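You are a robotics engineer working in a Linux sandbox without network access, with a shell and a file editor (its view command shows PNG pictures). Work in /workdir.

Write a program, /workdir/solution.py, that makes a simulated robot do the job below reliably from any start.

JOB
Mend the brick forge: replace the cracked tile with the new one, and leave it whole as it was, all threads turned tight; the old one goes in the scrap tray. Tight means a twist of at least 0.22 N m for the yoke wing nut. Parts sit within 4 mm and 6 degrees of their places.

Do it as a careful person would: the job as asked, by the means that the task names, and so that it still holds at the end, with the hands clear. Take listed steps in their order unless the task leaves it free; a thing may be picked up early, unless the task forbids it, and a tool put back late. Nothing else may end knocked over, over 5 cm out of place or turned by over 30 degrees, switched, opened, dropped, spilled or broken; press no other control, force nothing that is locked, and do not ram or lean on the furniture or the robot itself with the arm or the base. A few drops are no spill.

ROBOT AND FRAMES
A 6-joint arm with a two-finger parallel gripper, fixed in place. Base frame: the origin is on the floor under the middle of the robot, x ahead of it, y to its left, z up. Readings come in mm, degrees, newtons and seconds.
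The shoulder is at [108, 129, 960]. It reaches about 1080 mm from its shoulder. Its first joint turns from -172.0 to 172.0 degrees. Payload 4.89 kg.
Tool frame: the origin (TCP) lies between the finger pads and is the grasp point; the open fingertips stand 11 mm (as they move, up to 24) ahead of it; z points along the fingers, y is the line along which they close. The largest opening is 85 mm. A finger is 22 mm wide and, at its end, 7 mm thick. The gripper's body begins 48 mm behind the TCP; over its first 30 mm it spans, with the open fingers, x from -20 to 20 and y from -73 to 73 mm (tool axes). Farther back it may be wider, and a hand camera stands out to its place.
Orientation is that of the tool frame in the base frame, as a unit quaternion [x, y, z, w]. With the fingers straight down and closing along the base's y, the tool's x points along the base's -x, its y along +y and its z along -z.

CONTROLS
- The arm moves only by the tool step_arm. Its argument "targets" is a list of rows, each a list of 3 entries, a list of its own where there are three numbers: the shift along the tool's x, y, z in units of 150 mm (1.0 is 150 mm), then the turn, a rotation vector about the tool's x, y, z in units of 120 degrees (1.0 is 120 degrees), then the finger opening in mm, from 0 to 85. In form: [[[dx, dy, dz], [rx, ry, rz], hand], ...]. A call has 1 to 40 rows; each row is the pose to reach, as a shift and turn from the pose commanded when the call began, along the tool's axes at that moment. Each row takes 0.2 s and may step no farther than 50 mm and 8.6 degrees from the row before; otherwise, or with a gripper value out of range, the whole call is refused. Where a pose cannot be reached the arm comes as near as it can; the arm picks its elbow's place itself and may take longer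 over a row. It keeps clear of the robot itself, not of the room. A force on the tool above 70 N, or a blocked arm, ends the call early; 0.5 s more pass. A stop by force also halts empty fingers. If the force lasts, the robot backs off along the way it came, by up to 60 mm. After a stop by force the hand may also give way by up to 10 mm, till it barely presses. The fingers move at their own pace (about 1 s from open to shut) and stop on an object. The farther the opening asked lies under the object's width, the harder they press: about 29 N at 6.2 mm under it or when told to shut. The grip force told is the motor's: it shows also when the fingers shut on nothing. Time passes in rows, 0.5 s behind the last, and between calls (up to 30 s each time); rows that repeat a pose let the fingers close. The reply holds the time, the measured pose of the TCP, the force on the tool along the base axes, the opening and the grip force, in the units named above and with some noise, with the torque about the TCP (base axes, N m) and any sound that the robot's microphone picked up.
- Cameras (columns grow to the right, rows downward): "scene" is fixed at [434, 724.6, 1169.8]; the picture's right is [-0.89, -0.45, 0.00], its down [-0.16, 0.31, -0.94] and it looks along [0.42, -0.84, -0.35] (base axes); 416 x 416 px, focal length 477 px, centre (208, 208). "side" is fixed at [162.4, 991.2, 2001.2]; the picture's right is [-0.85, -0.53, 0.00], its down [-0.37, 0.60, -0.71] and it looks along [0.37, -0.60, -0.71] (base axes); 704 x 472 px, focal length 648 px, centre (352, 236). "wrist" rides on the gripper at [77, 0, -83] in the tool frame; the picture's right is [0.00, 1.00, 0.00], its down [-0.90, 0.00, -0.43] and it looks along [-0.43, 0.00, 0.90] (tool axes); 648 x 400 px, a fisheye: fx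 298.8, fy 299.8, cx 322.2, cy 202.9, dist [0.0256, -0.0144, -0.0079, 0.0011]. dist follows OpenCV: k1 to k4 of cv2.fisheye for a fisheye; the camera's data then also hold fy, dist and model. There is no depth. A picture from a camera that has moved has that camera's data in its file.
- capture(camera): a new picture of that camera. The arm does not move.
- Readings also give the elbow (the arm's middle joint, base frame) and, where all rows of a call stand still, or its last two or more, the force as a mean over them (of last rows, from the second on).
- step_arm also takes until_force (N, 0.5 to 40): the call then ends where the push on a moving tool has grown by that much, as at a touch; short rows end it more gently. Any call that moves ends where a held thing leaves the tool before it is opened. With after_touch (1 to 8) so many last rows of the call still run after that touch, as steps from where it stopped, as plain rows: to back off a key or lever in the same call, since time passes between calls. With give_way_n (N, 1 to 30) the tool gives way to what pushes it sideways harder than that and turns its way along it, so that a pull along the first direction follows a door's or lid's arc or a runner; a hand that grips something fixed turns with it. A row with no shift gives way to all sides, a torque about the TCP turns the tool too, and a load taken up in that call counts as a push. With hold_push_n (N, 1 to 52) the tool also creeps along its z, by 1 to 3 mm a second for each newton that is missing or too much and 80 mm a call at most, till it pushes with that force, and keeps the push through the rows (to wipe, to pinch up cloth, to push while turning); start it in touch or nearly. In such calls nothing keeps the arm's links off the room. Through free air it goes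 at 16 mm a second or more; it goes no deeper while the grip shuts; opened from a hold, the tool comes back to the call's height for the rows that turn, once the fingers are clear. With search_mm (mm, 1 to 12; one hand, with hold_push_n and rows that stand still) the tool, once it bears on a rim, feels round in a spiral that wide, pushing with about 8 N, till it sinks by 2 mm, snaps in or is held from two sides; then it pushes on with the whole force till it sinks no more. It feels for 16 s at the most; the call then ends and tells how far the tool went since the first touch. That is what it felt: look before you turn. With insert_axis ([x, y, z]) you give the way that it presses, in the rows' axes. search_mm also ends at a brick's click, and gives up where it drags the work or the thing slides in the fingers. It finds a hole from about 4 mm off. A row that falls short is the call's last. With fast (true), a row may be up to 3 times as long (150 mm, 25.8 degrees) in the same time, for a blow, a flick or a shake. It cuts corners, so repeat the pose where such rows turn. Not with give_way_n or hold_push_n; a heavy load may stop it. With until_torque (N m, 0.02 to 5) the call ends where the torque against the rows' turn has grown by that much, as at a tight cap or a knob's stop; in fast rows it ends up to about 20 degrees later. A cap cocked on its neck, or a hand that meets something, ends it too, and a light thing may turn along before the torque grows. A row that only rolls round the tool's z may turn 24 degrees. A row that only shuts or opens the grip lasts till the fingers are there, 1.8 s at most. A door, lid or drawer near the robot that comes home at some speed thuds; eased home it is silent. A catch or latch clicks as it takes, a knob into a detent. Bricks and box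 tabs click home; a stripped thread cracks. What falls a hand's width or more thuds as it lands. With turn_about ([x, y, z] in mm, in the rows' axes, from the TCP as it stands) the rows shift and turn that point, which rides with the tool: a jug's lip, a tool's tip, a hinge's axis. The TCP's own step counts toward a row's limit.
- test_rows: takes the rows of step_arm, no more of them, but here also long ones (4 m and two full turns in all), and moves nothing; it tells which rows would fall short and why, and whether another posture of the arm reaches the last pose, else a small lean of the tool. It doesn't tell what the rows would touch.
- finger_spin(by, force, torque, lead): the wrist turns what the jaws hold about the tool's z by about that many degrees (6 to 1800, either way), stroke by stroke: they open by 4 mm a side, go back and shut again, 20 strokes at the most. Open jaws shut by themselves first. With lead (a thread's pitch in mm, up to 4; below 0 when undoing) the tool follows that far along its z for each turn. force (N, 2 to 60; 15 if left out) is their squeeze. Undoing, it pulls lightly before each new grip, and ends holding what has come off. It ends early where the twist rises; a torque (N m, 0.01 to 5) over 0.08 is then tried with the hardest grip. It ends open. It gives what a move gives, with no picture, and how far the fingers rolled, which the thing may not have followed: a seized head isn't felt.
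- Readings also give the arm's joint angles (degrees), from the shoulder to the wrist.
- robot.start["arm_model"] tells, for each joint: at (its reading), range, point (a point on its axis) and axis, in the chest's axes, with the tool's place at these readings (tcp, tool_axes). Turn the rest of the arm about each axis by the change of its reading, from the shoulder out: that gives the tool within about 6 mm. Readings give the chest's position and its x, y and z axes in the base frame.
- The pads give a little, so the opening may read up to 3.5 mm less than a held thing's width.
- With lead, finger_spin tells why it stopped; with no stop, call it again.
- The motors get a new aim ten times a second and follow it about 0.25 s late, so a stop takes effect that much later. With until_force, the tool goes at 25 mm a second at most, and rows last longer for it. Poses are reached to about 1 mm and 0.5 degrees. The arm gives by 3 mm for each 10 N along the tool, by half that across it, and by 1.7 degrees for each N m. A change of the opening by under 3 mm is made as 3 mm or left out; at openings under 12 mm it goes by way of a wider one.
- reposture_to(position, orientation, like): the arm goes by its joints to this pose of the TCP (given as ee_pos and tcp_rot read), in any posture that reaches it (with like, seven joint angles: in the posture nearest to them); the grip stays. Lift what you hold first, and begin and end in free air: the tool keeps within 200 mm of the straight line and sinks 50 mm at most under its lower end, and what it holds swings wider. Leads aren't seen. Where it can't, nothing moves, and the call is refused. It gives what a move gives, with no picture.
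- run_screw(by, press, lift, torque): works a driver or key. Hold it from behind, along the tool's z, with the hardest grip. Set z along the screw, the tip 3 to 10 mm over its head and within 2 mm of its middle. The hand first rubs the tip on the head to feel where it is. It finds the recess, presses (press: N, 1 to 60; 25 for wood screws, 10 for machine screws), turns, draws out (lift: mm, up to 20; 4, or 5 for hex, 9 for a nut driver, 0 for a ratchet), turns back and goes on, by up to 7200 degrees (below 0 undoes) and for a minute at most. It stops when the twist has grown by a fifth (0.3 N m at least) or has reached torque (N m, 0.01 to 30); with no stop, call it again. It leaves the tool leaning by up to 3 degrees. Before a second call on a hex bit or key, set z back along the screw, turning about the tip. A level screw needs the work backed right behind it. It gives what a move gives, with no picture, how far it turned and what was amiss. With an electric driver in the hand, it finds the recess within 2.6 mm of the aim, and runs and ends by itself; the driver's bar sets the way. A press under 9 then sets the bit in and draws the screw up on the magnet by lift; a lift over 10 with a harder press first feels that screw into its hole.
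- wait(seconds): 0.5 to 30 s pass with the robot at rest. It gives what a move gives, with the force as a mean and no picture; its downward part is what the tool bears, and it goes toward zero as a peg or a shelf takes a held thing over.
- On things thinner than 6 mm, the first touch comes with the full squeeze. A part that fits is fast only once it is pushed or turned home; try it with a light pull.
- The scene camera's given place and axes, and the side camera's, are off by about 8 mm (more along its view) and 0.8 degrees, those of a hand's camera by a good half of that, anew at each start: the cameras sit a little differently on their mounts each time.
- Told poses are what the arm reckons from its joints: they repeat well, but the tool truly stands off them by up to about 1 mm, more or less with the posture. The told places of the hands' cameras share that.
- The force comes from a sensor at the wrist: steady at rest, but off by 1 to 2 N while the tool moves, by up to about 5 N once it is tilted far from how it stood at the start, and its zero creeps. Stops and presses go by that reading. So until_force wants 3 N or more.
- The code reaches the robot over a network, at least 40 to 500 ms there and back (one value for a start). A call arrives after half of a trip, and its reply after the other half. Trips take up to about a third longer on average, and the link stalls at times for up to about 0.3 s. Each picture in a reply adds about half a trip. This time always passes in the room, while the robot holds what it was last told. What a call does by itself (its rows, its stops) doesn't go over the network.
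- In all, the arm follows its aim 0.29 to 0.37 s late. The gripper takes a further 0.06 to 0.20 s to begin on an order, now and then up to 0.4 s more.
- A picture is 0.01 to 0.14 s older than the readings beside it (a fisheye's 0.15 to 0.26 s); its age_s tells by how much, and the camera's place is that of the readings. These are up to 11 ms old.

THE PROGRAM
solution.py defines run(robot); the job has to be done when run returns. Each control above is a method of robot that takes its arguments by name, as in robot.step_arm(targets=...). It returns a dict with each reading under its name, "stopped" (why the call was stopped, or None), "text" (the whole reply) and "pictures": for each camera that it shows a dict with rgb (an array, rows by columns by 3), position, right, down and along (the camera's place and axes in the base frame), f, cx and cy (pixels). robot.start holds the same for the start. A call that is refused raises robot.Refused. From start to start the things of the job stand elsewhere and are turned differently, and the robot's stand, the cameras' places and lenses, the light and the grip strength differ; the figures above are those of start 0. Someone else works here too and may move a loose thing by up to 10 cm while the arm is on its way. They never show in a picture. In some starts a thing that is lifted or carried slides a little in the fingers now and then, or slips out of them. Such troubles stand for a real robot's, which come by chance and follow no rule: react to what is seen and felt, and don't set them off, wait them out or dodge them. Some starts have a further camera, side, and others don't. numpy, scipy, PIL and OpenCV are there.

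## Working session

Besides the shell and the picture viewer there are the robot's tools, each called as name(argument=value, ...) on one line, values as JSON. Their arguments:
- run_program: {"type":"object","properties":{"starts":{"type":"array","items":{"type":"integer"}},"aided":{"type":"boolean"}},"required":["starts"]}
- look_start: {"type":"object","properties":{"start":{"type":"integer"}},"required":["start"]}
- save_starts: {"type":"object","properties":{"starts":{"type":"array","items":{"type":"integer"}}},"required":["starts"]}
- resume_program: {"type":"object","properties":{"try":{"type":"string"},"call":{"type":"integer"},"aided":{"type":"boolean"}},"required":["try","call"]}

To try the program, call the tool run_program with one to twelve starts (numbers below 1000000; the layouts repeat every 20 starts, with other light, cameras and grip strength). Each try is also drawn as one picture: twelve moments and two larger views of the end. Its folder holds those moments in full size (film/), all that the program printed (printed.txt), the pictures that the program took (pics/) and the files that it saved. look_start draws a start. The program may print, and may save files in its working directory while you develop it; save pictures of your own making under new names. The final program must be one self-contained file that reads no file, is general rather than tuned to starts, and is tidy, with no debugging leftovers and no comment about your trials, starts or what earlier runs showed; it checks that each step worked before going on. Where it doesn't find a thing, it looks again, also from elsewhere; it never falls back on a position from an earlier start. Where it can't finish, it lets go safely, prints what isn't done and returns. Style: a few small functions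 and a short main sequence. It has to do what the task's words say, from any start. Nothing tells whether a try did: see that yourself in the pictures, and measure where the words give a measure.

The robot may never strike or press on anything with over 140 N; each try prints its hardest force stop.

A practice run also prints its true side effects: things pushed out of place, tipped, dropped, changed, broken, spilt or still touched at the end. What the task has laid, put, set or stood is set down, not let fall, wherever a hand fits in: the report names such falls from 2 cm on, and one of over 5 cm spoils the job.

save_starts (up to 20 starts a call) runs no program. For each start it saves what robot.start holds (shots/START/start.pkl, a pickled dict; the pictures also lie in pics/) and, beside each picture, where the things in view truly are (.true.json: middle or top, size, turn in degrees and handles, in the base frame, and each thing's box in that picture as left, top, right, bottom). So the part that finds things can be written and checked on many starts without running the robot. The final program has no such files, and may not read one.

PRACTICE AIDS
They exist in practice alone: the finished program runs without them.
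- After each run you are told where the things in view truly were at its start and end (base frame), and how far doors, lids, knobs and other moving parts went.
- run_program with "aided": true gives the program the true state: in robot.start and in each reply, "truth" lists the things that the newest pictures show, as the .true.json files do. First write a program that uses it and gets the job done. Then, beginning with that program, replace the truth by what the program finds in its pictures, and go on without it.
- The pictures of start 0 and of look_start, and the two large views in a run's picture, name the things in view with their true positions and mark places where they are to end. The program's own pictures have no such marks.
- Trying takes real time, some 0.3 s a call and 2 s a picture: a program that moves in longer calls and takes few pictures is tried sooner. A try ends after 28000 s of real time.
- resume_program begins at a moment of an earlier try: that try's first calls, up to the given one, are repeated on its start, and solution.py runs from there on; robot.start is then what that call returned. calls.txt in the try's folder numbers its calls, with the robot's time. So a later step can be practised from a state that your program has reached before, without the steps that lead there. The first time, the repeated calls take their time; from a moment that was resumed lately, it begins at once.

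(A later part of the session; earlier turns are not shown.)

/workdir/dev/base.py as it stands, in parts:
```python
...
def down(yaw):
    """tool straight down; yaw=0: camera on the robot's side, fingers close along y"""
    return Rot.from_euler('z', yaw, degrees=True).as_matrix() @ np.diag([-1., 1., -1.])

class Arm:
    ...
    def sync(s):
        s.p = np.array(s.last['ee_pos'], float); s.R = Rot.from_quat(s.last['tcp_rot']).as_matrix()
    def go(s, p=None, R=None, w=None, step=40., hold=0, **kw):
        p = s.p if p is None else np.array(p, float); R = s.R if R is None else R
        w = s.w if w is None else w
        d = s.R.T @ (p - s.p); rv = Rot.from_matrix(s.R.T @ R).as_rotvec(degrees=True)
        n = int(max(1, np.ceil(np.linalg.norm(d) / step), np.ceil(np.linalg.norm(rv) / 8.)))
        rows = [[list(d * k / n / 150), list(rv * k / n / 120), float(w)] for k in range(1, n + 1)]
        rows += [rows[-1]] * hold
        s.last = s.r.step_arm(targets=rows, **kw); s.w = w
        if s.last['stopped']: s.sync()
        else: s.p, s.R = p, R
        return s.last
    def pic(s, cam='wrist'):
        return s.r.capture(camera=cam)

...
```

View /tmp/b.png

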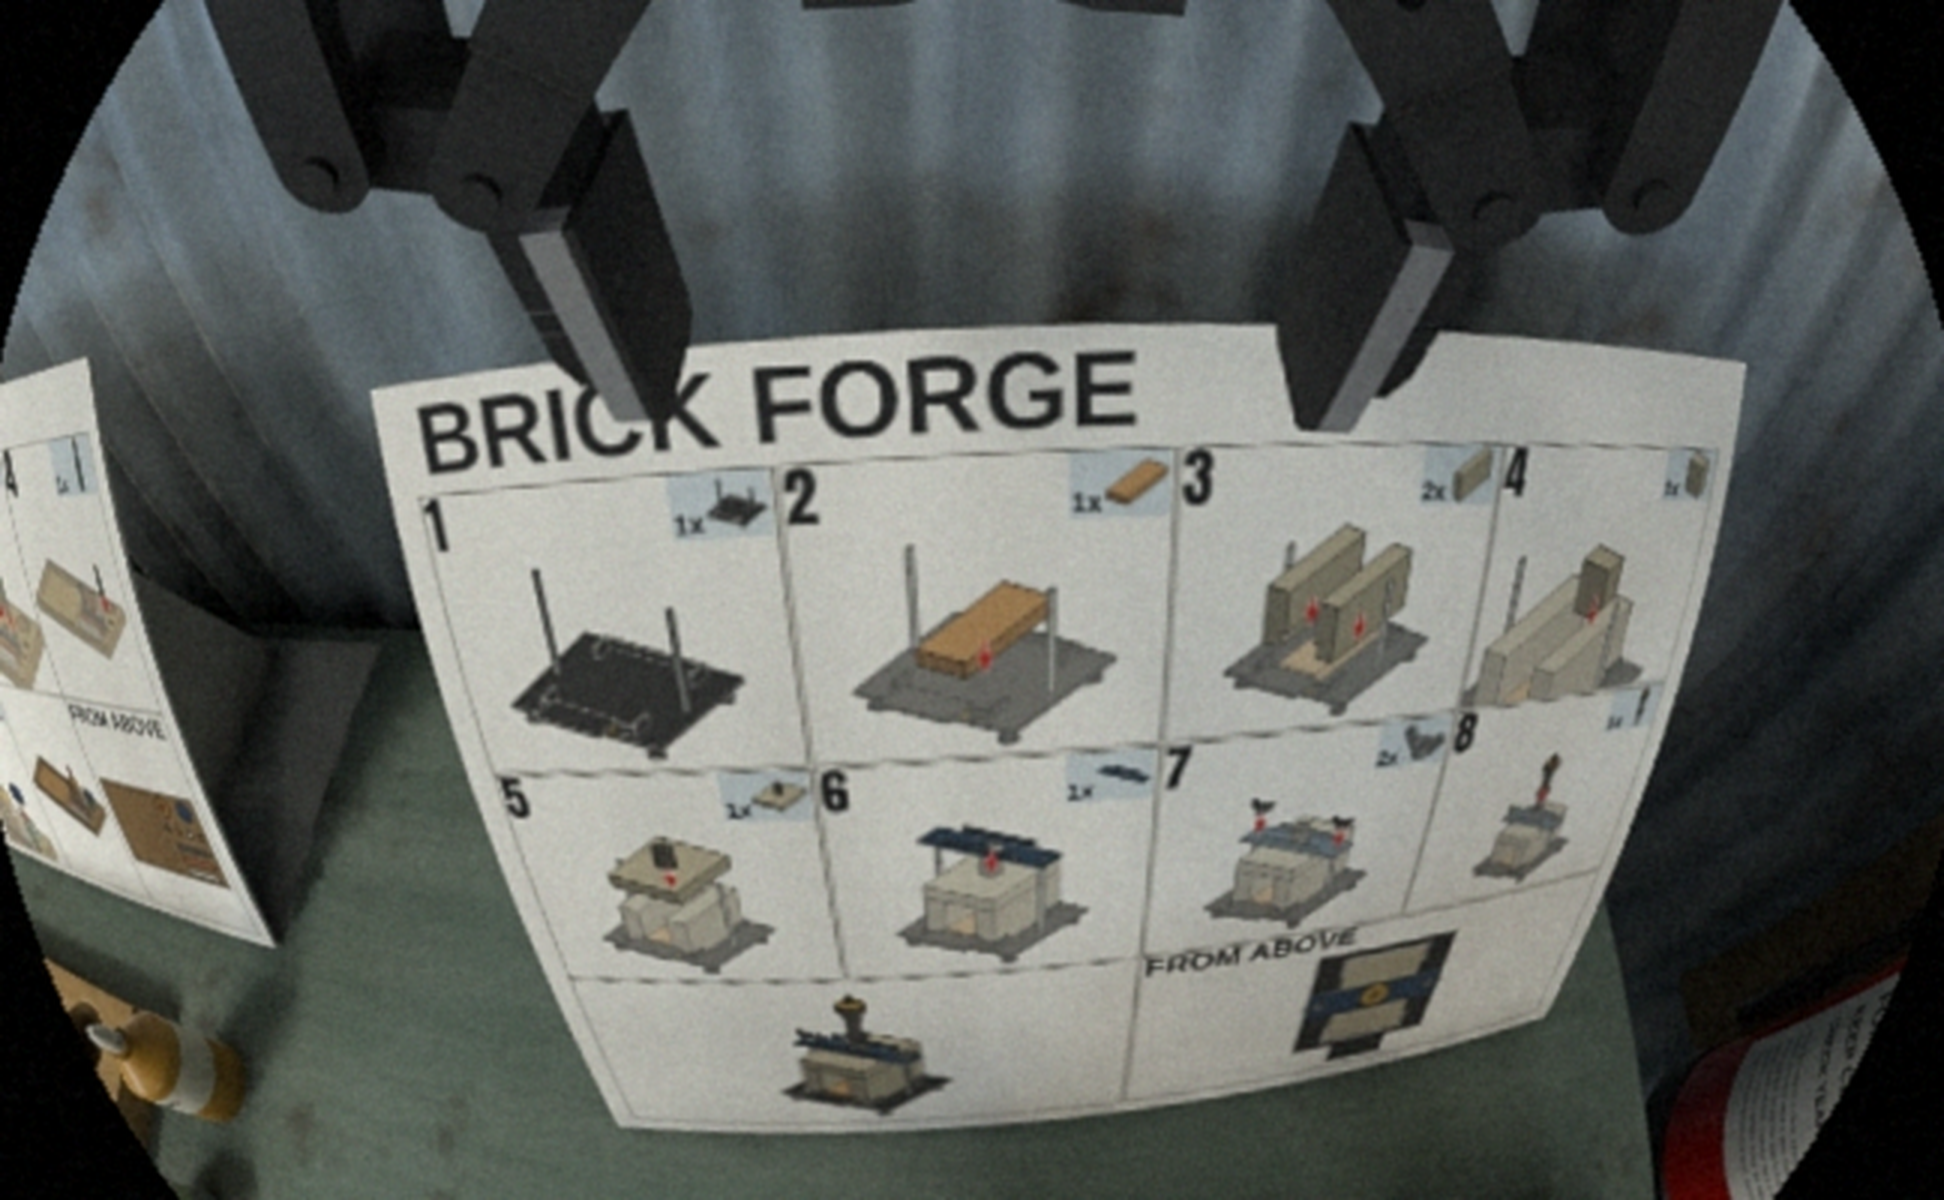

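View /tmp/c.png

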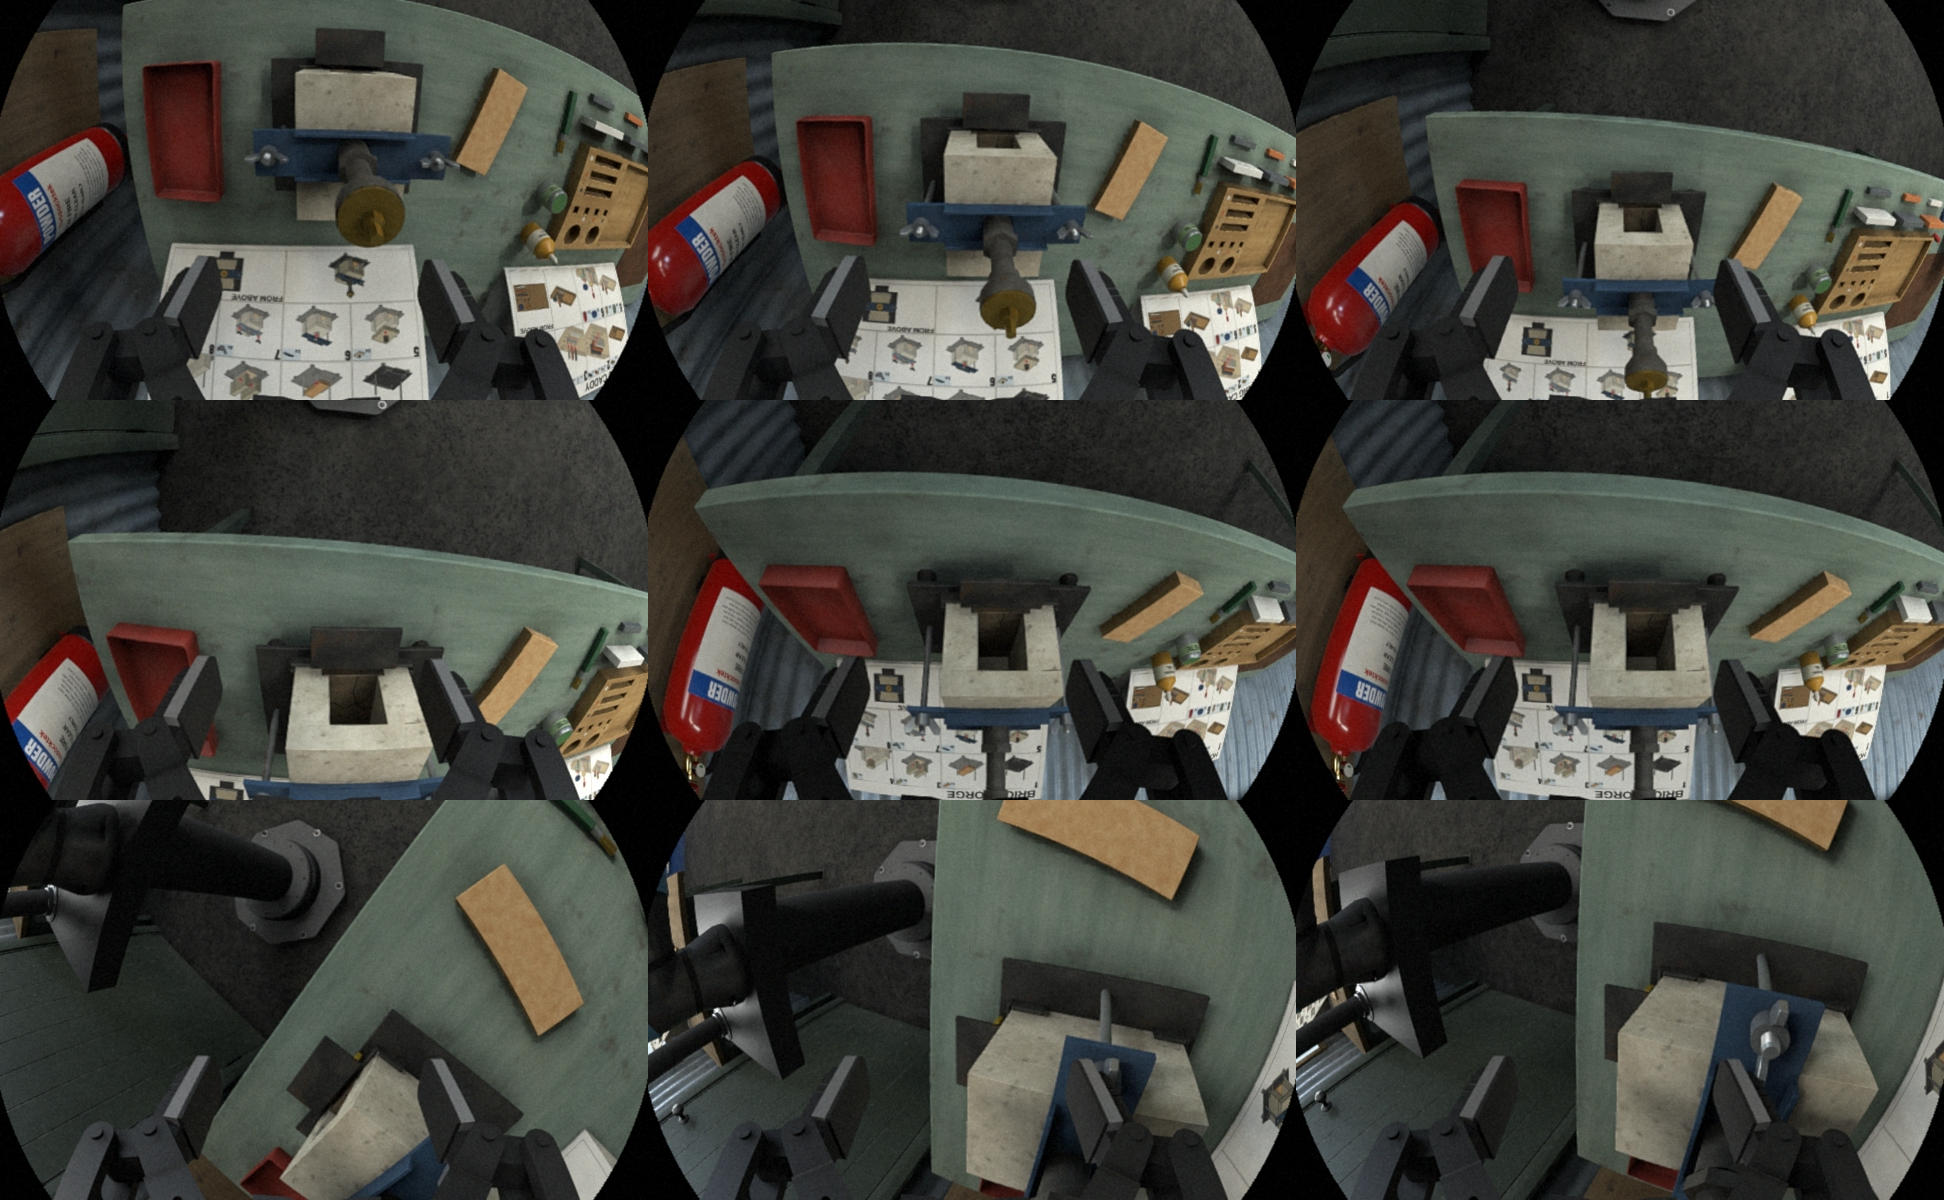

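```bash
cd /workdir/runs/002_start17/pics; python3 -c "
from PIL import Image
W=Image.new('RGB',(1800,1400))
W.paste(Image.open('017_wrist.png').crop((230,20,470,260)).resize((900,900),Image.BICUBIC),(0,0))
W.paste(Image.open('038_wrist.png').crop((300,100,600,400)).resize((900,900),Image.BICUBIC),(900,0))
W.paste(Image.open('019_wrist.png').crop((245,190,470,340)).resize((750,500),Image.BICUBIC),(0,900))
W.paste(Image.open('026_wrist.png').crop((245,160,470,280)).resize((938,500),Image.BICUBIC).point(lambda v:255*(v/255)**0.6),(800,900))
W.save('/tmp/c.png')
"
```

```text
(no output)
```

View /tmp/c.png

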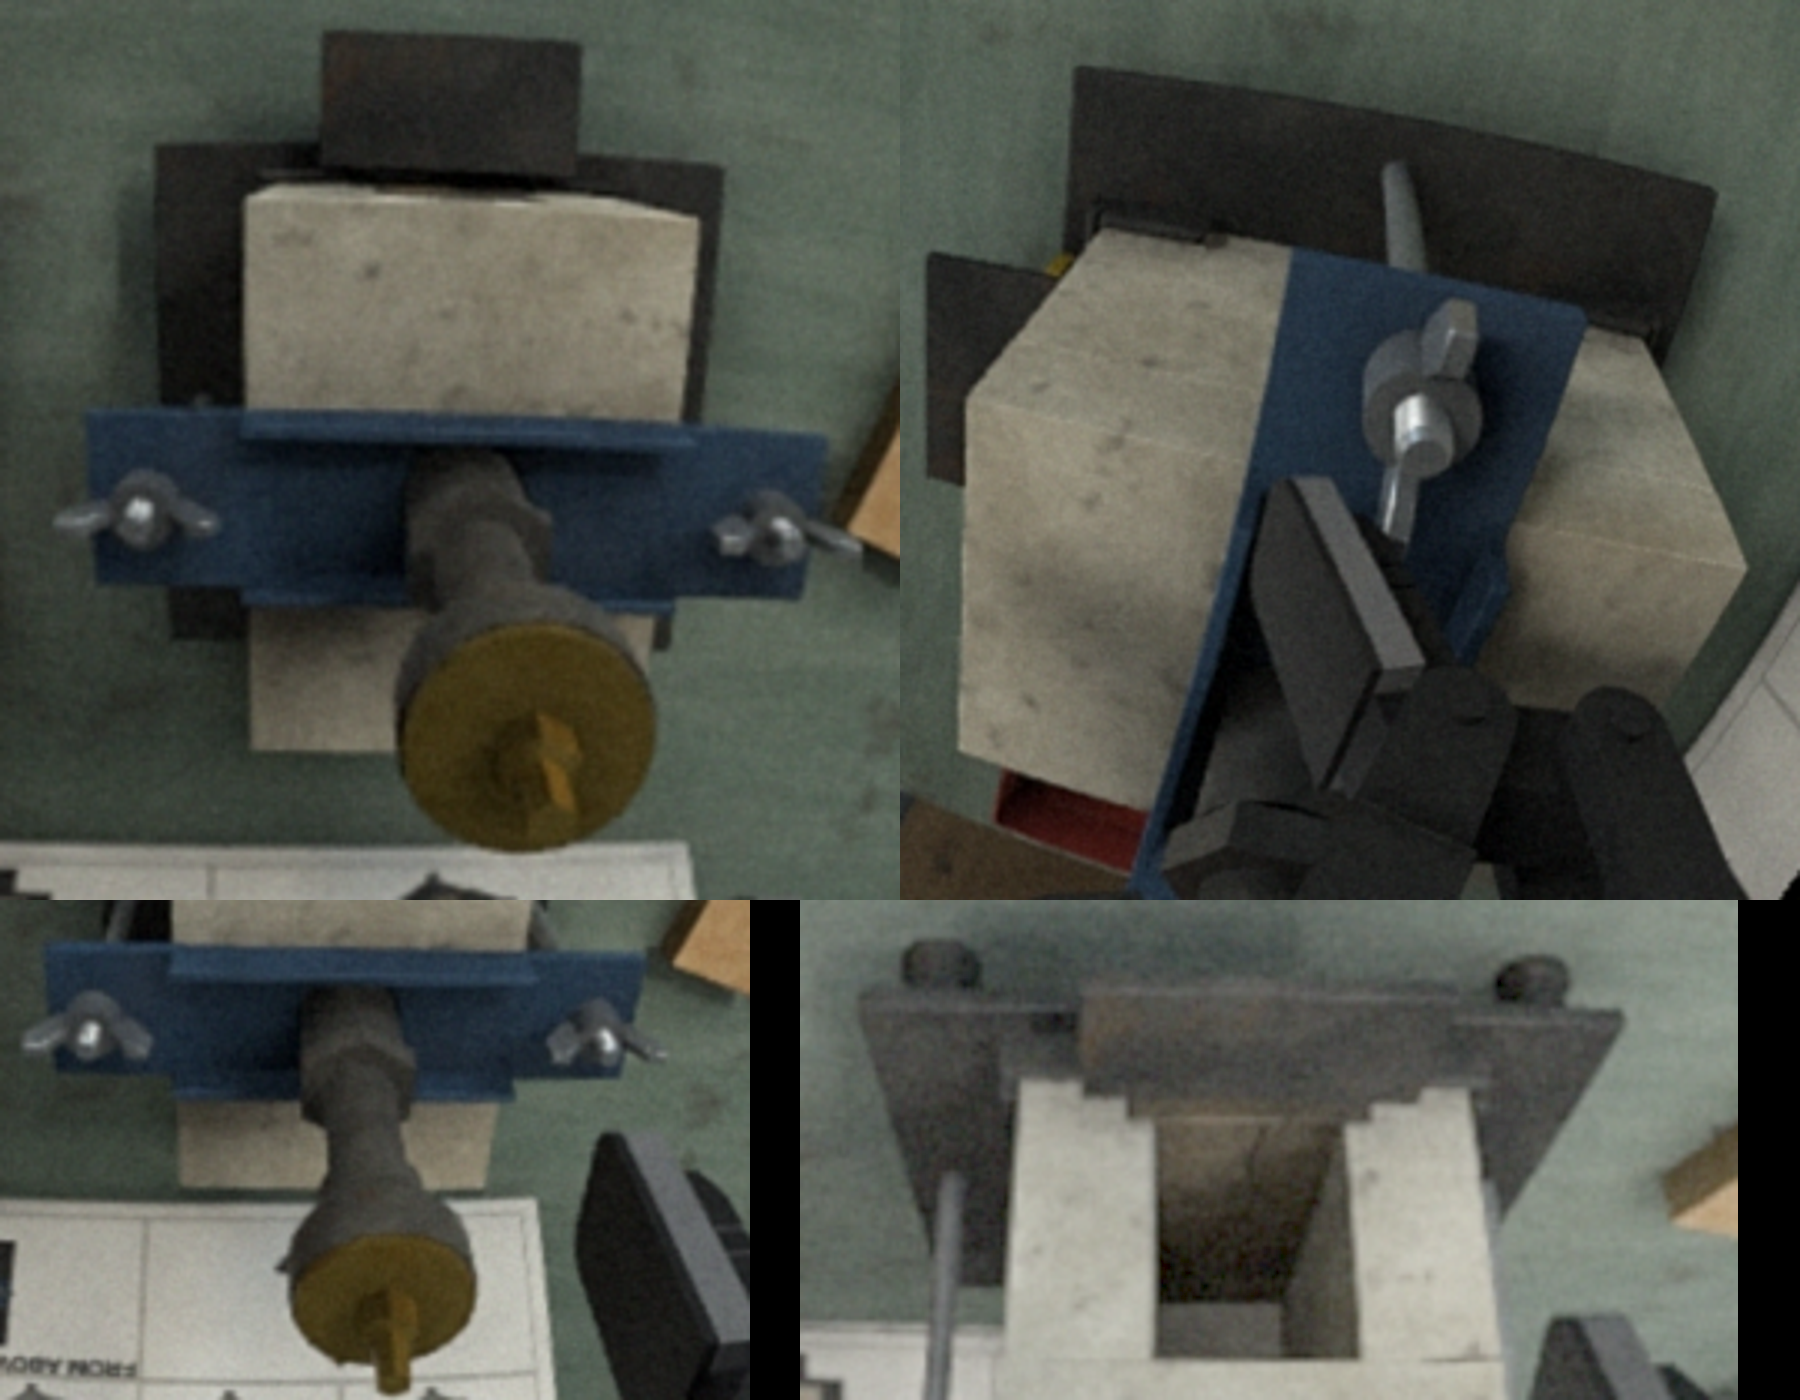

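```bash
cd /workdir/dev; cat > dv.py <<'E'
import numpy as np, cv2, json, pickle, glob
from PIL import Image
def load(path):
    path=path.replace('.png','')
    c=json.load(open(path+'.json')); c={k:(np.array(v) if isinstance(v,list) else v) for k,v in c.items()}
    c['rgb']=np.array(Image.open(path+'.png').convert('RGB')); return c
def proj(c,P):
    Q=(np.asarray(P,float)-c['position'])@np.array([c['right'],c['down'],c['along']]).T
    if 'dist' in c:
        r=np.hypot(Q[...,0],Q[...,1])+1e-9; t=np.arctan2(r,Q[...,2]); k=c['dist']; t2=t*t
        td=t*(1+t2*(k[0]+t2*(k[1]+t2*(k[2]+t2*k[3]))))
        td=np.where(t>1.4,1e3,td)
        return np.stack([c['cx']+c['f']*td*Q[...,0]/r,c['cy']+c['fy']*td*Q[...,1]/r],-1)
    return np.stack([c['cx']+c['f']*Q[...,0]/Q[...,2],c['cy']+c['f']*Q[...,1]/Q[...,2]],-1)
def ortho(c,x0,x1,y0,y1,z,s=1.):
    X,Y=np.meshgrid(np.arange(x1,x0,-s),np.arange(y1,y0,-s),indexing='ij')
    uv=proj(c,np.stack([X,Y,X*0+z],-1)).astype(np.float32)
    return cv2.remap(c['rgb'],uv[...,0],uv[...,1],cv2.INTER_LINEAR)
E
python3 -c "
from dv import *
ims=[]
for p,(tx,ty) in (('../shots/7/pics/000_wrist',(660,-185)),('../runs/002_start17/pics/017_wrist',(660,-235))):
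    im=ortho(load(p),tx-300,tx+400,ty-200,ty+900,740).copy()
    for x in range(-300,400,100): cv2.line(im,(0,400-x),(1100,400-x),(255,255,0),1); cv2.putText(im,str(x),(0,400-x),0,0.5,(255,255,0))
    for y in range(-200,900,100): cv2.line(im,(900-y,0),(900-y,700),(255,255,0),1); cv2.putText(im,str(y),(900-y,12),0,0.5,(255,255,0))
    ims.append(im)
Image.fromarray(np.vstack(ims)).save('/tmp/a.png')
"
python3 - <<'E'
import json,glob
for s in range(20):
    T={}
    for f in sorted(glob.glob(f'/workdir/shots/{s}/pics/*.true.json')):
        for t in json.load(open(f))['things']:
            if t['name']=='scrap tray' and 'top' not in t: continue
            T[t['name']]=t
    tr=T['scrap tray']['top']; r=T['roof brick']; n=T['new tile']
    print(s,tr[:2],'forge',r['centre'][0]-tr[0],r['centre'][1]-tr[1],r['yaw']+90,'tile',n['centre'][0]-tr[0],n['centre'][1]-tr[1],(n['yaw']+180)%180-90, 'r',round(((r['centre'][0]-60)**2+r['centre'][1]**2)**.5),round(((n['centre'][0]-60)**2+n['centre'][1]**2)**.5))
E
```

```text
0 [810.0, -185.0] forge 13.0 231.0 23.0 tile -90.0 456.0 24.0 r 764 713
1 [860.0, -185.0] forge 16.0 232.0 0.0 tile 33.0 405.0 23.0 r 817 862
2 [810.0, -235.0] forge -66.0 216.0 -32.0 tile -31.0 459.0 84.0 r 684 753
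3 [810.0, -285.0] forge 0.0 270.0 14.0 tile -49.0 459.0 -8.0 r 750 722
4 [760.0, -185.0] forge 55.0 216.0 0.0 tile 116.0 470.0 68.0 r 756 864
5 [710.0, -85.0] forge 76.0 236.0 21.0 tile 57.0 487.0 45.0 r 742 813
6 [810.0, -135.0] forge -17.0 244.0 3.0 tile 74.0 465.0 -16.0 r 741 888
7 [660.0, -185.0] forge 78.0 183.0 -11.0 tile 37.0 465.0 34.0 r 678 696
8 [760.0, -235.0] forge 30.0 193.0 -6.0 tile 12.0 443.0 65.0 r 731 742
9 [760.0, -85.0] forge 57.0 218.0 0.0 tile 60.0 477.0 -83.0 r 769 855
10 [810.0, -285.0] forge 59.0 219.0 -5.0 tile -49.0 426.0 -9.0 r 812 715
11 [810.0, -235.0] forge 44.0 213.0 -16.0 tile 13.0 463.0 0.0 r 794 796
12 [810.0, -135.0] forge -11.0 283.0 20.0 tile 34.0 486.0 -24.0 r 754 859
13 [860.0, -185.0] forge -16.0 223.0 4.0 tile 74.0 446.0 26.0 r 785 912
14 [710.0, -135.0] forge 49.0 214.0 13.0 tile -56.0 489.0 -17.0 r 703 691
15 [760.0, -135.0] forge 0.0 221.0 0.0 tile -89.0 425.0 -16.0 r 705 676
16 [810.0, -185.0] forge 3.0 195.0 -7.0 tile -52.0 464.0 57.0 r 753 752
17 [660.0, -235.0] forge -20.0 227.0 4.0 tile -54.0 439.0 -16.0 r 580 583
18 [810.0, -185.0] forge 59.0 227.0 3.0 tile 45.0 444.0 33.0 r 810 836
19 [860.0, -285.0] forge 19.0 234.0 29.0 tile -22.0 483.0 -69.0 r 821 803
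```

View /tmp/a.png

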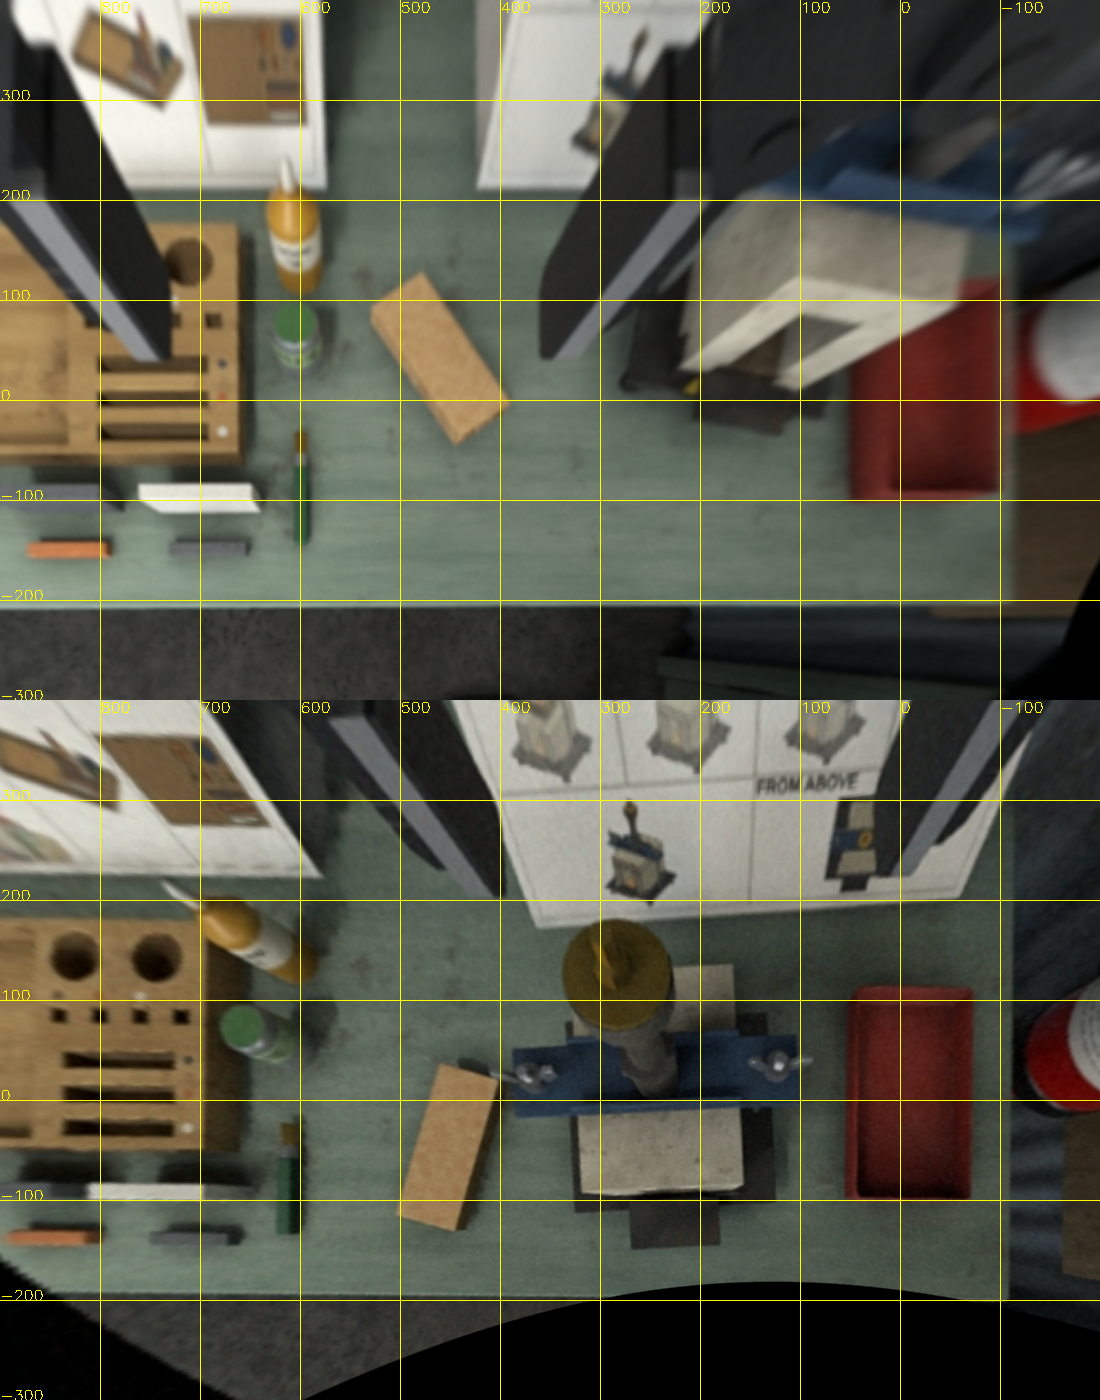

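```bash
cd /workdir/dev; python3 - <<'E'
s=open('base.py').read()
s=s.replace("if s.last['stopped']: s.sync()","if s.last['stopped'] or 'out of reach' in s.last['text']: s.sync(); print('STOP', s.last['text'])")
s+='''
def brief(r, tag=''):
    skip=('chest','elbow','joints allow','joint angles')
    print(tag, '|'.join(l for l in r['text'].split('\\n') if not l.startswith(skip)))
def tru(r, name):
    for t in r['truth']:
        if name in t['name']: print('   ', t['name'], t.get('centre'), t.get('size'), t.get('yaw'), t.get('tilt'), {k:v for k,v in t.items() if k not in ('name','centre','size','yaw','tilt','foot_top_z')})
'''
open('base.py','w').write(s)
E
cat > ex2.py <<'E'
def run(robot):
    a = Arm(robot)
    c = np.array([760., 86, 0])
    def shot(p, R=None):
        a.go(p, R, hold=2); return a.pic()
    a.go([a.p[0], a.p[1], 1100])
    shot(c + [-100, 0, 1080], down(0))
    shot(c + [0, 0, 1070])
    shot(c + [60, 0, 1060])
    shot(c + [0, 0, 1060], down(90))
    shot(c + [0, 0, 1060], down(-90))
    a.go(c + [0, 0, 1060], down(0))
    brief(a.go(c + [0, 0, 985], w=70, hold=3), 'at burner'); a.pic()
    brief(a.go(w=0, hold=1), 'grip'); 
    brief(a.go(c + [0, 0, 995], step=5, hold=3), 'lift')
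    brief(a.go(c + [0, 0, 1060], step=20, hold=3), 'lift'); tru(a.pic(), 'burner'); a.pic('scene')
    a.go([610, 390, 1060])
    a.go([610, 390, 885])
    brief(a.go([610, 390, 860], step=3, until_force=4), 'down')
    brief(robot.wait(seconds=1))
    brief(a.go(w=70, hold=1), 'open')
    tru(shot([610, 390, 960]), 'burner')
    shot([520, 390, 900]); shot([520, 390, 830]); shot([520, 390, 790]); a.go([520, 390, 1000])
    shot(c + [-60, 0, 960]); shot(c + [40, 0, 950]); shot(c + [77, 0, 950])
    shot(c + [50, 80, 930]); shot(c + [0, 80, 930]); shot(c + [-40, 80, 920]);
    a.go(c + [0, 80, 930], w=50)
    brief(a.go(c + [0, 80, 899], hold=3), 'at nut'); a.pic()
E
cat base.py ex2.py > ../solution.py
```

```text
(no output)
```

run_program(starts=[15], aided=true)

```text
start 15: the program ran to its end; ended at 64 s after 48 calls; force stops 0; side effects: none; picture: runs/003_start15/film.png
truly, at the start (base frame, mm): brick forge frame middle [743.0, 86.0, 818.0], turned -90.0 degrees; new tile middle [671.0, 290.0, 750.0], turned 74.0 degrees; stepped wall brick middle [760.0, 47.0, 806.0], turned -90.0 degrees; stepped wall brick middle [760.0, 125.0, 806.0], turned 90.0 degrees; roof brick middle [760.0, 86.0, 876.0], turned -90.0 degrees; clamp yoke middle [760.0, 86.0, 879.0], turned -90.0 degrees; gas burner tube middle [760.0, 86.0, 935.0], turned -90.0 degrees; yoke wing nut middle [761.0, 166.0, 886.0], turned -90.0 degrees; yoke wing nut middle [760.0, 6.0, 886.0], turned -90.0 degrees; cracked tile middle [760.0, 86.0, 776.0], turned -90.0 degrees; scrap tray top [760.0, -135.0, 744.0], turned -90.0 degrees; scrap tray middle [760.0, -135.0, 755.0], turned -90.0 degrees; fire extinguisher middle [849.0, -425.0, 859.0], turned 180.0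 degrees
truly, at the end (base frame, mm): brick forge frame middle [743.0, 86.0, 818.0], turned -90.0 degrees; new tile middle [671.0, 290.0, 750.0], turned 74.0 degrees; stepped wall brick middle [760.0, 47.0, 806.0], turned -90.0 degrees; stepped wall brick middle [760.0, 125.0, 806.0], turned 90.0 degrees; roof brick middle [760.0, 86.0, 876.0], turned -90.0 degrees; clamp yoke middle [760.0, 86.0, 879.0], turned -90.0 degrees; gas burner tube middle [610.0, 390.0, 821.0], turned -90.0 degrees; yoke wing nut middle [761.0, 166.0, 886.0], turned -90.0 degrees; yoke wing nut middle [760.0, 6.0, 886.0], turned -90.0 degrees; cracked tile middle [760.0, 86.0, 776.0], turned -90.0 degrees; scrap tray top [760.0, -135.0, 744.0], turned -90.0 degrees; brick forge leaflet middle [1052.0, 197.0, 873.0], turned -86.0 degrees; polishing paste pot middle [805.0, 465.0, 764.0], turned -90.0 degrees; scrap tray middle [760.0, -135.0, 755.0], turned -90.0 degrees; brass wire brush middle [674.0, 465.0, 746.0], turned -180.0 degrees; honing oil bottle middle [890.0, 465.0, 790.0], turned -90.0 degrees
4, 86.1, 985.3]|tcp_rot: [0.0, 1.0, 0.0, 0.001]|contact_force: [0.4, 0.0, 1.3]|mean force: [0.76, -0.11, 0.45]|ft_torque: [-0.02, 0.05, 0.0]|gripper_width: 70.4|grip_force: 0.0
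grip time: 25.1|ee_pos: [760.3, 85.8, 985.5]|tcp_rot: [0.0, 1.0, 0.0, 0.001]|contact_force: [0.2, -0.2, 3.4]|mean force: [0.18, -0.32, 2.36]|ft_torque: [0.0, 0.02, -0.01]|gripper_width: 41.6|grip_force: 32.4
lift time: 26.9|ee_pos: [760.3, 85.8, 994.8]|tcp_rot: [0.0, 1.0, -0.001, 0.001]|contact_force: [0.4, 0.8, -2.8]|mean force: [0.03, 0.7, -2.59]|ft_torque: [-0.14, 0.04, -0.02]|gripper_width: 41.6|grip_force: 32.6
lift time: 29.1|ee_pos: [760.2, 86.1, 1060.0]|tcp_rot: [0.0, 1.0, -0.001, 0.001]|contact_force: [0.2, -0.5, -2.7]|mean force: [-0.15, -0.66, -2.11]|ft_torque: [0.08, 0.03, -0.01]|gripper_width: 41.6|grip_force: 32.0
    gas burner tube [760.0, 86.0, 1009.0] [42.0, 42.0, 162.0] -90.0 0 {}
STOP time: 35.9
ee_pos: [610.4, 390.2, 871.6]
tcp_rot: [0.0, 1.0, -0.001, 0.001]
contact_force: [-0.1, -0.6, -1.4]
ft_torque: [0.07, -0.05, 0.01]
gripper_width: 41.6
grip_force: 32.3
joint angles: [23.9, 32.3, 0.0, 89.3, 121.7, 90.1, 24.0]
elbow: [265.0, 99.0, 1319.1]
joints allow a turn about the tool's z of: [150.0, -200.0]
chest position: [-0.0, 0.2, 960.3]
chest axes: [[1.0, 0.0, 0.0], [0.0, 1.0, 0.0], [0.0, 0.0, 1.0]]
stopped in row 7: the force on the tool changed by as much as was asked; the commanded pose now lies on the row's line, as far along as the tool got
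down time: 35.9|ee_pos: [610.4, 390.2, 871.6]|tcp_rot: [0.0, 1.0, -0.001, 0.001]|contact_force: [-0.1, -0.6, -1.4]|ft_torque: [0.07, -0.05, 0.01]|gripper_width: 41.6|grip_force: 32.3|stopped in row 7: the force on the tool changed by as much as was asked; the commanded pose now lies on the row's line, as far along as the tool got
 time: 37.5|ee_pos: [610.5, 390.2, 871.7]|tcp_rot: [0.0, 1.0, -0.001, 0.001]|contact_force: [-0.3, -0.3, -2.0]|mean force: [-0.03, -0.44, -1.71]|ft_torque: [0.05, -0.05, 0.01]|gripper_width: 41.6|grip_force: 32.2
open time: 39.3|ee_pos: [610.5, 390.2, 871.7]|tcp_rot: [0.0, 1.0, -0.001, 0.001]|contact_force: [0.4, -0.8, 1.1]|mean force: [0.03, -0.7, 0.57]|ft_torque: [0.11, 0.06, 0.0]|gripper_width: 70.7|grip_force: 0.0
    gas burner tube [610.0, 390.0, 821.0] [42.0, 42.0, 162.0] -90.0 0 {}
at nut time: 63.5|ee_pos: [759.8, 165.7, 898.1]|tcp_rot: [0.0, 1.0, -0.001, 0.001]|contact_force: [0.4, 0.1, 0.3]|mean force: [0.47, 0.04, 0.31]|ft_torque: [-0.01, 0.05, 0.0]|gripper_width: 49.6|grip_force: 0.0
```

```bash
cd /workdir/dev; cat > mont.py <<'E'
import sys,glob
from PIL import Image, ImageDraw
run=sys.argv[1]; fs=sorted(glob.glob(f'/workdir/runs/{run}*/pics/*_wrist.png'))
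if len(sys.argv)>2:
    ns=sys.argv[2].split(',')
    if '-' in ns[0]:
        a,b=map(int,ns[0].split('-')); fs=[f for f in fs if a<=int(f.split('/')[-1].split('_')[0])<=b]
    else: fs=[f for n in ns for f in fs if int(f.split('/')[-1].split('_')[0])==int(n)]
sc=float(sys.argv[3]) if len(sys.argv)>3 else 1
nc=int(sys.argv[4]) if len(sys.argv)>4 else 3
w,h=int(648*sc),int(400*sc)
W=Image.new('RGB',(w*nc,h*((len(fs)+nc-1)//nc)))
for i,f in enumerate(fs):
    im=Image.open(f).convert('RGB').resize((w,h),Image.BICUBIC); ImageDraw.Draw(im).text((3,3),f.split('/')[-1][:4],fill=(255,255,0)); W.paste(im,(w*(i%nc),h*(i//nc)))
W.save('/tmp/a.png'); print([f.split('/')[-1][:3] for f in fs])
E
python3 mont.py 003 1-100 0.75 4
```

```text
['003', '006', '008', '011', '014', '018', '023', '033', '035', '037', '040', '044', '046', '048', '051', '053', '055', '059']
```

View /tmp/a.png

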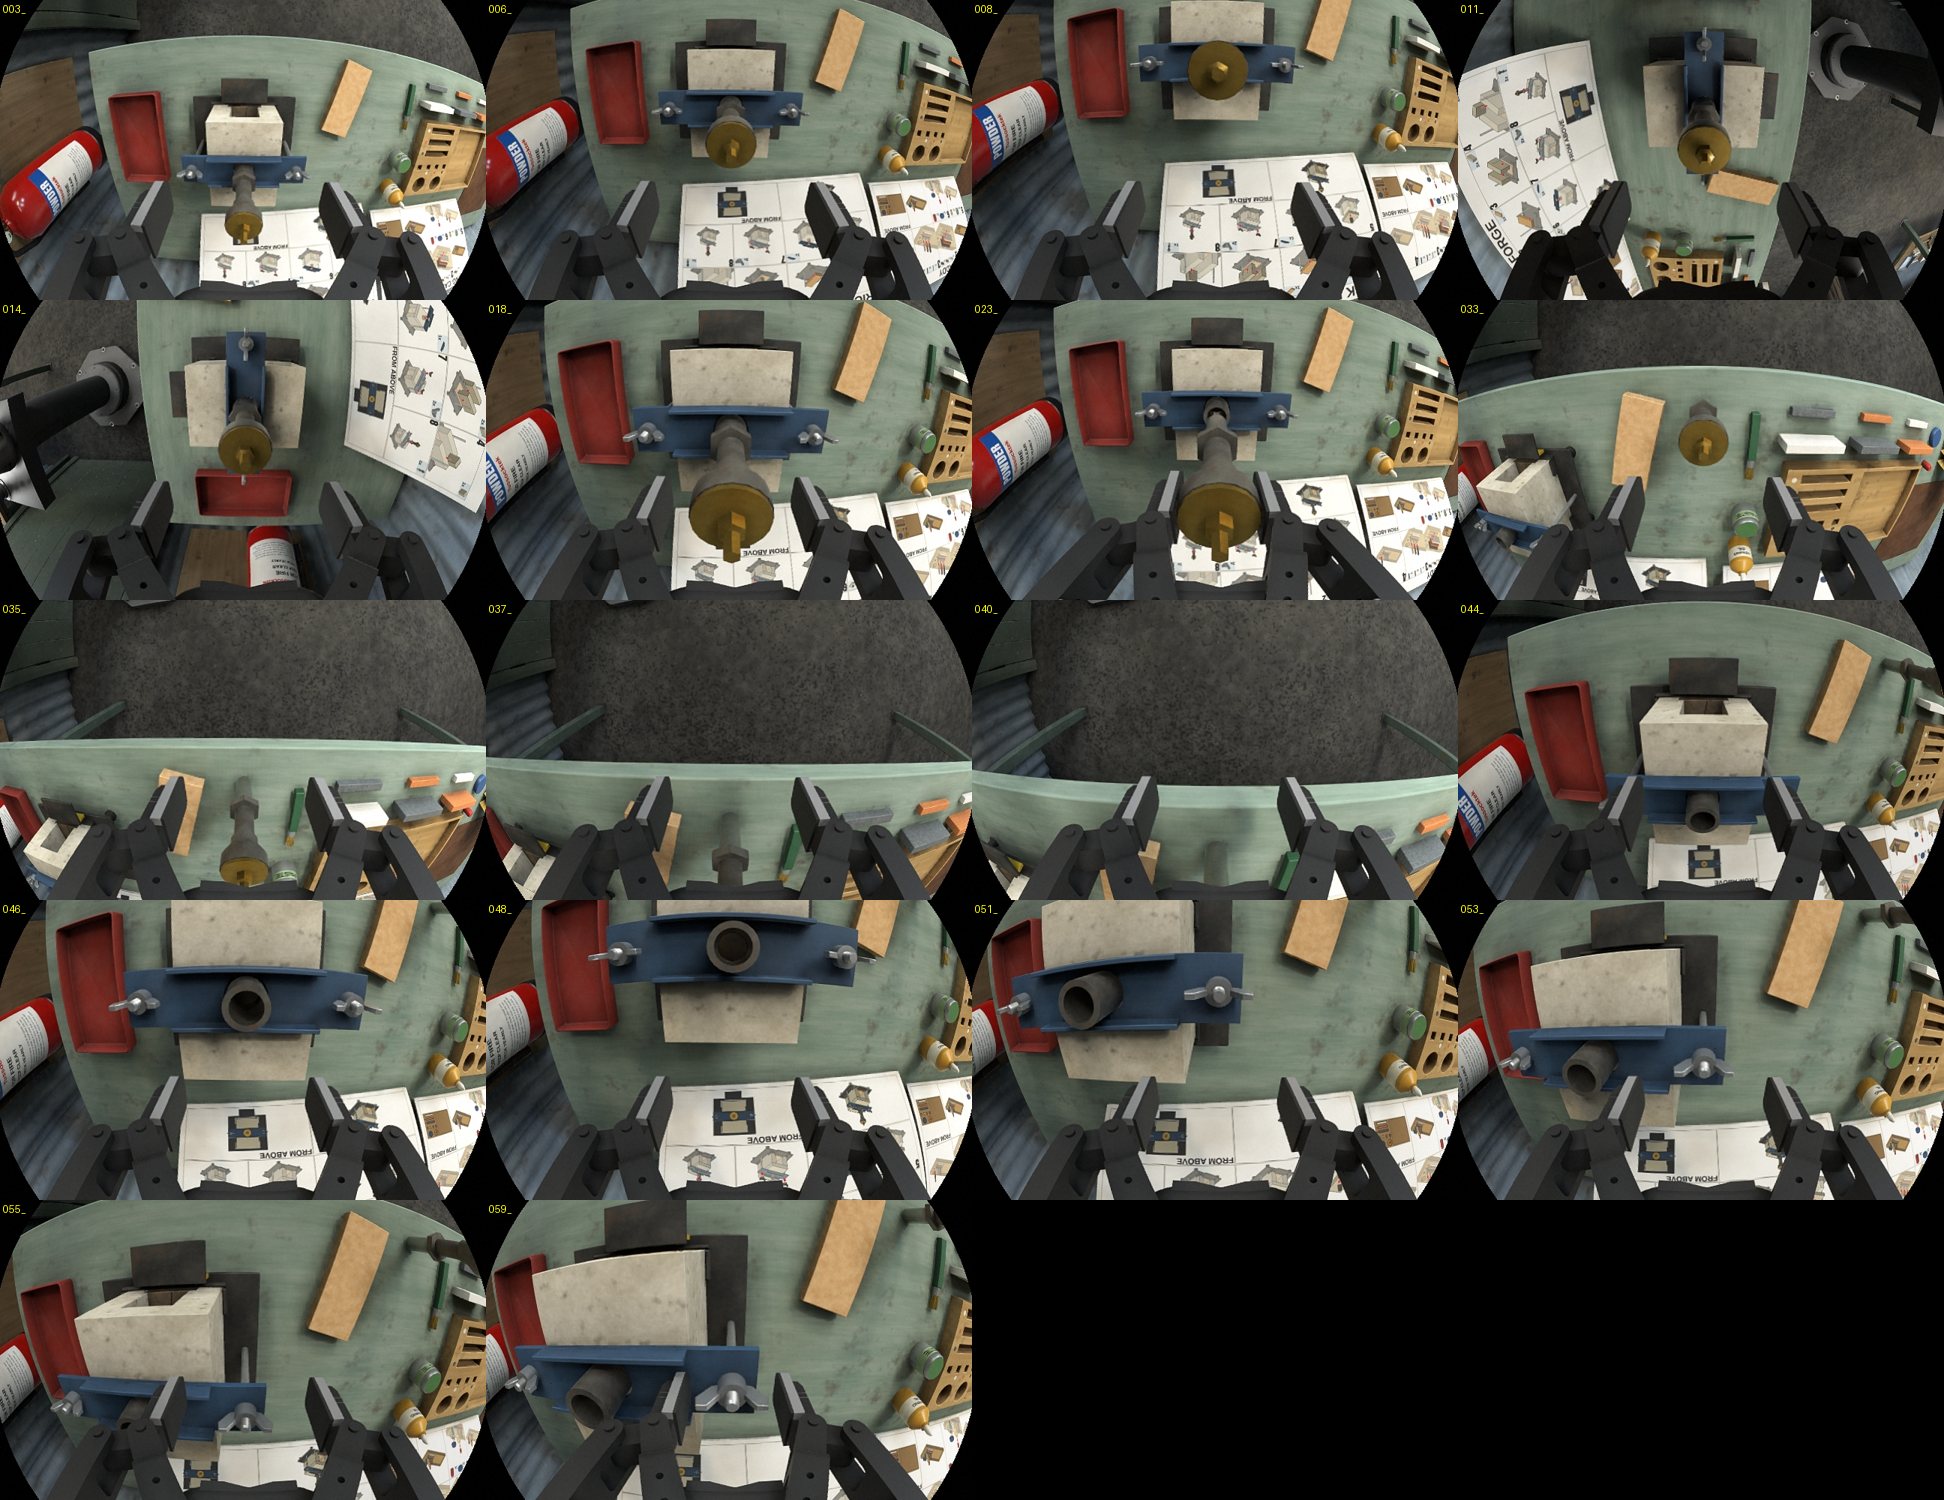

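```bash
cd /workdir/dev; cat > ex3.py <<'E'
def run(robot):
    a = Arm(robot)
    c = np.array([760.4, 86, 0])
    n = c + [0.3, 80, 0]
    a.go(n + [0, 0, 930], w=50)
    a.go(n + [0, 0, 930], down(90))
    brief(a.go(n + [0, 0, 902], hold=3, w=30), 'at nut'); a.pic()
    brief(a.go(w=0, hold=1), 'grip'); a.pic()
    # own stroke: counter-clockwise from above
    for k in range(6):
        brief(a.go(R=down(90 - 15 * (k + 1)), hold=2), 'cw') if k < 0 else None
    for k in range(3):
        brief(a.go(R=down(90 + 15 * (k + 1)), hold=2), 'ccw'); tru(a.pic(), 'nut')
    brief(a.go(w=52, hold=1), 'open')
    a.go(R=down(45)); a.go(R=down(-45), hold=2)
    brief(a.go(w=0, hold=1), 'grip'); 
    for k in range(4):
        brief(a.go(R=down(-45 + 45 * (k + 1)), hold=2), 'ccw'); tru(a.pic(), 'nut')
    brief(a.go(w=52, hold=1), 'open')
    a.go(R=down(45)); a.go(R=down(-45), hold=2)
    brief(a.go(w=0, hold=1), 'grip'); 
    r = robot.finger_spin(by=-720, force=20, lead=-1.25); print(r['text']); a.last = r; a.sync(); tru(a.pic(), 'nut')
E
cat base.py ex3.py > ../solution.py
```

```text
(no output)
```

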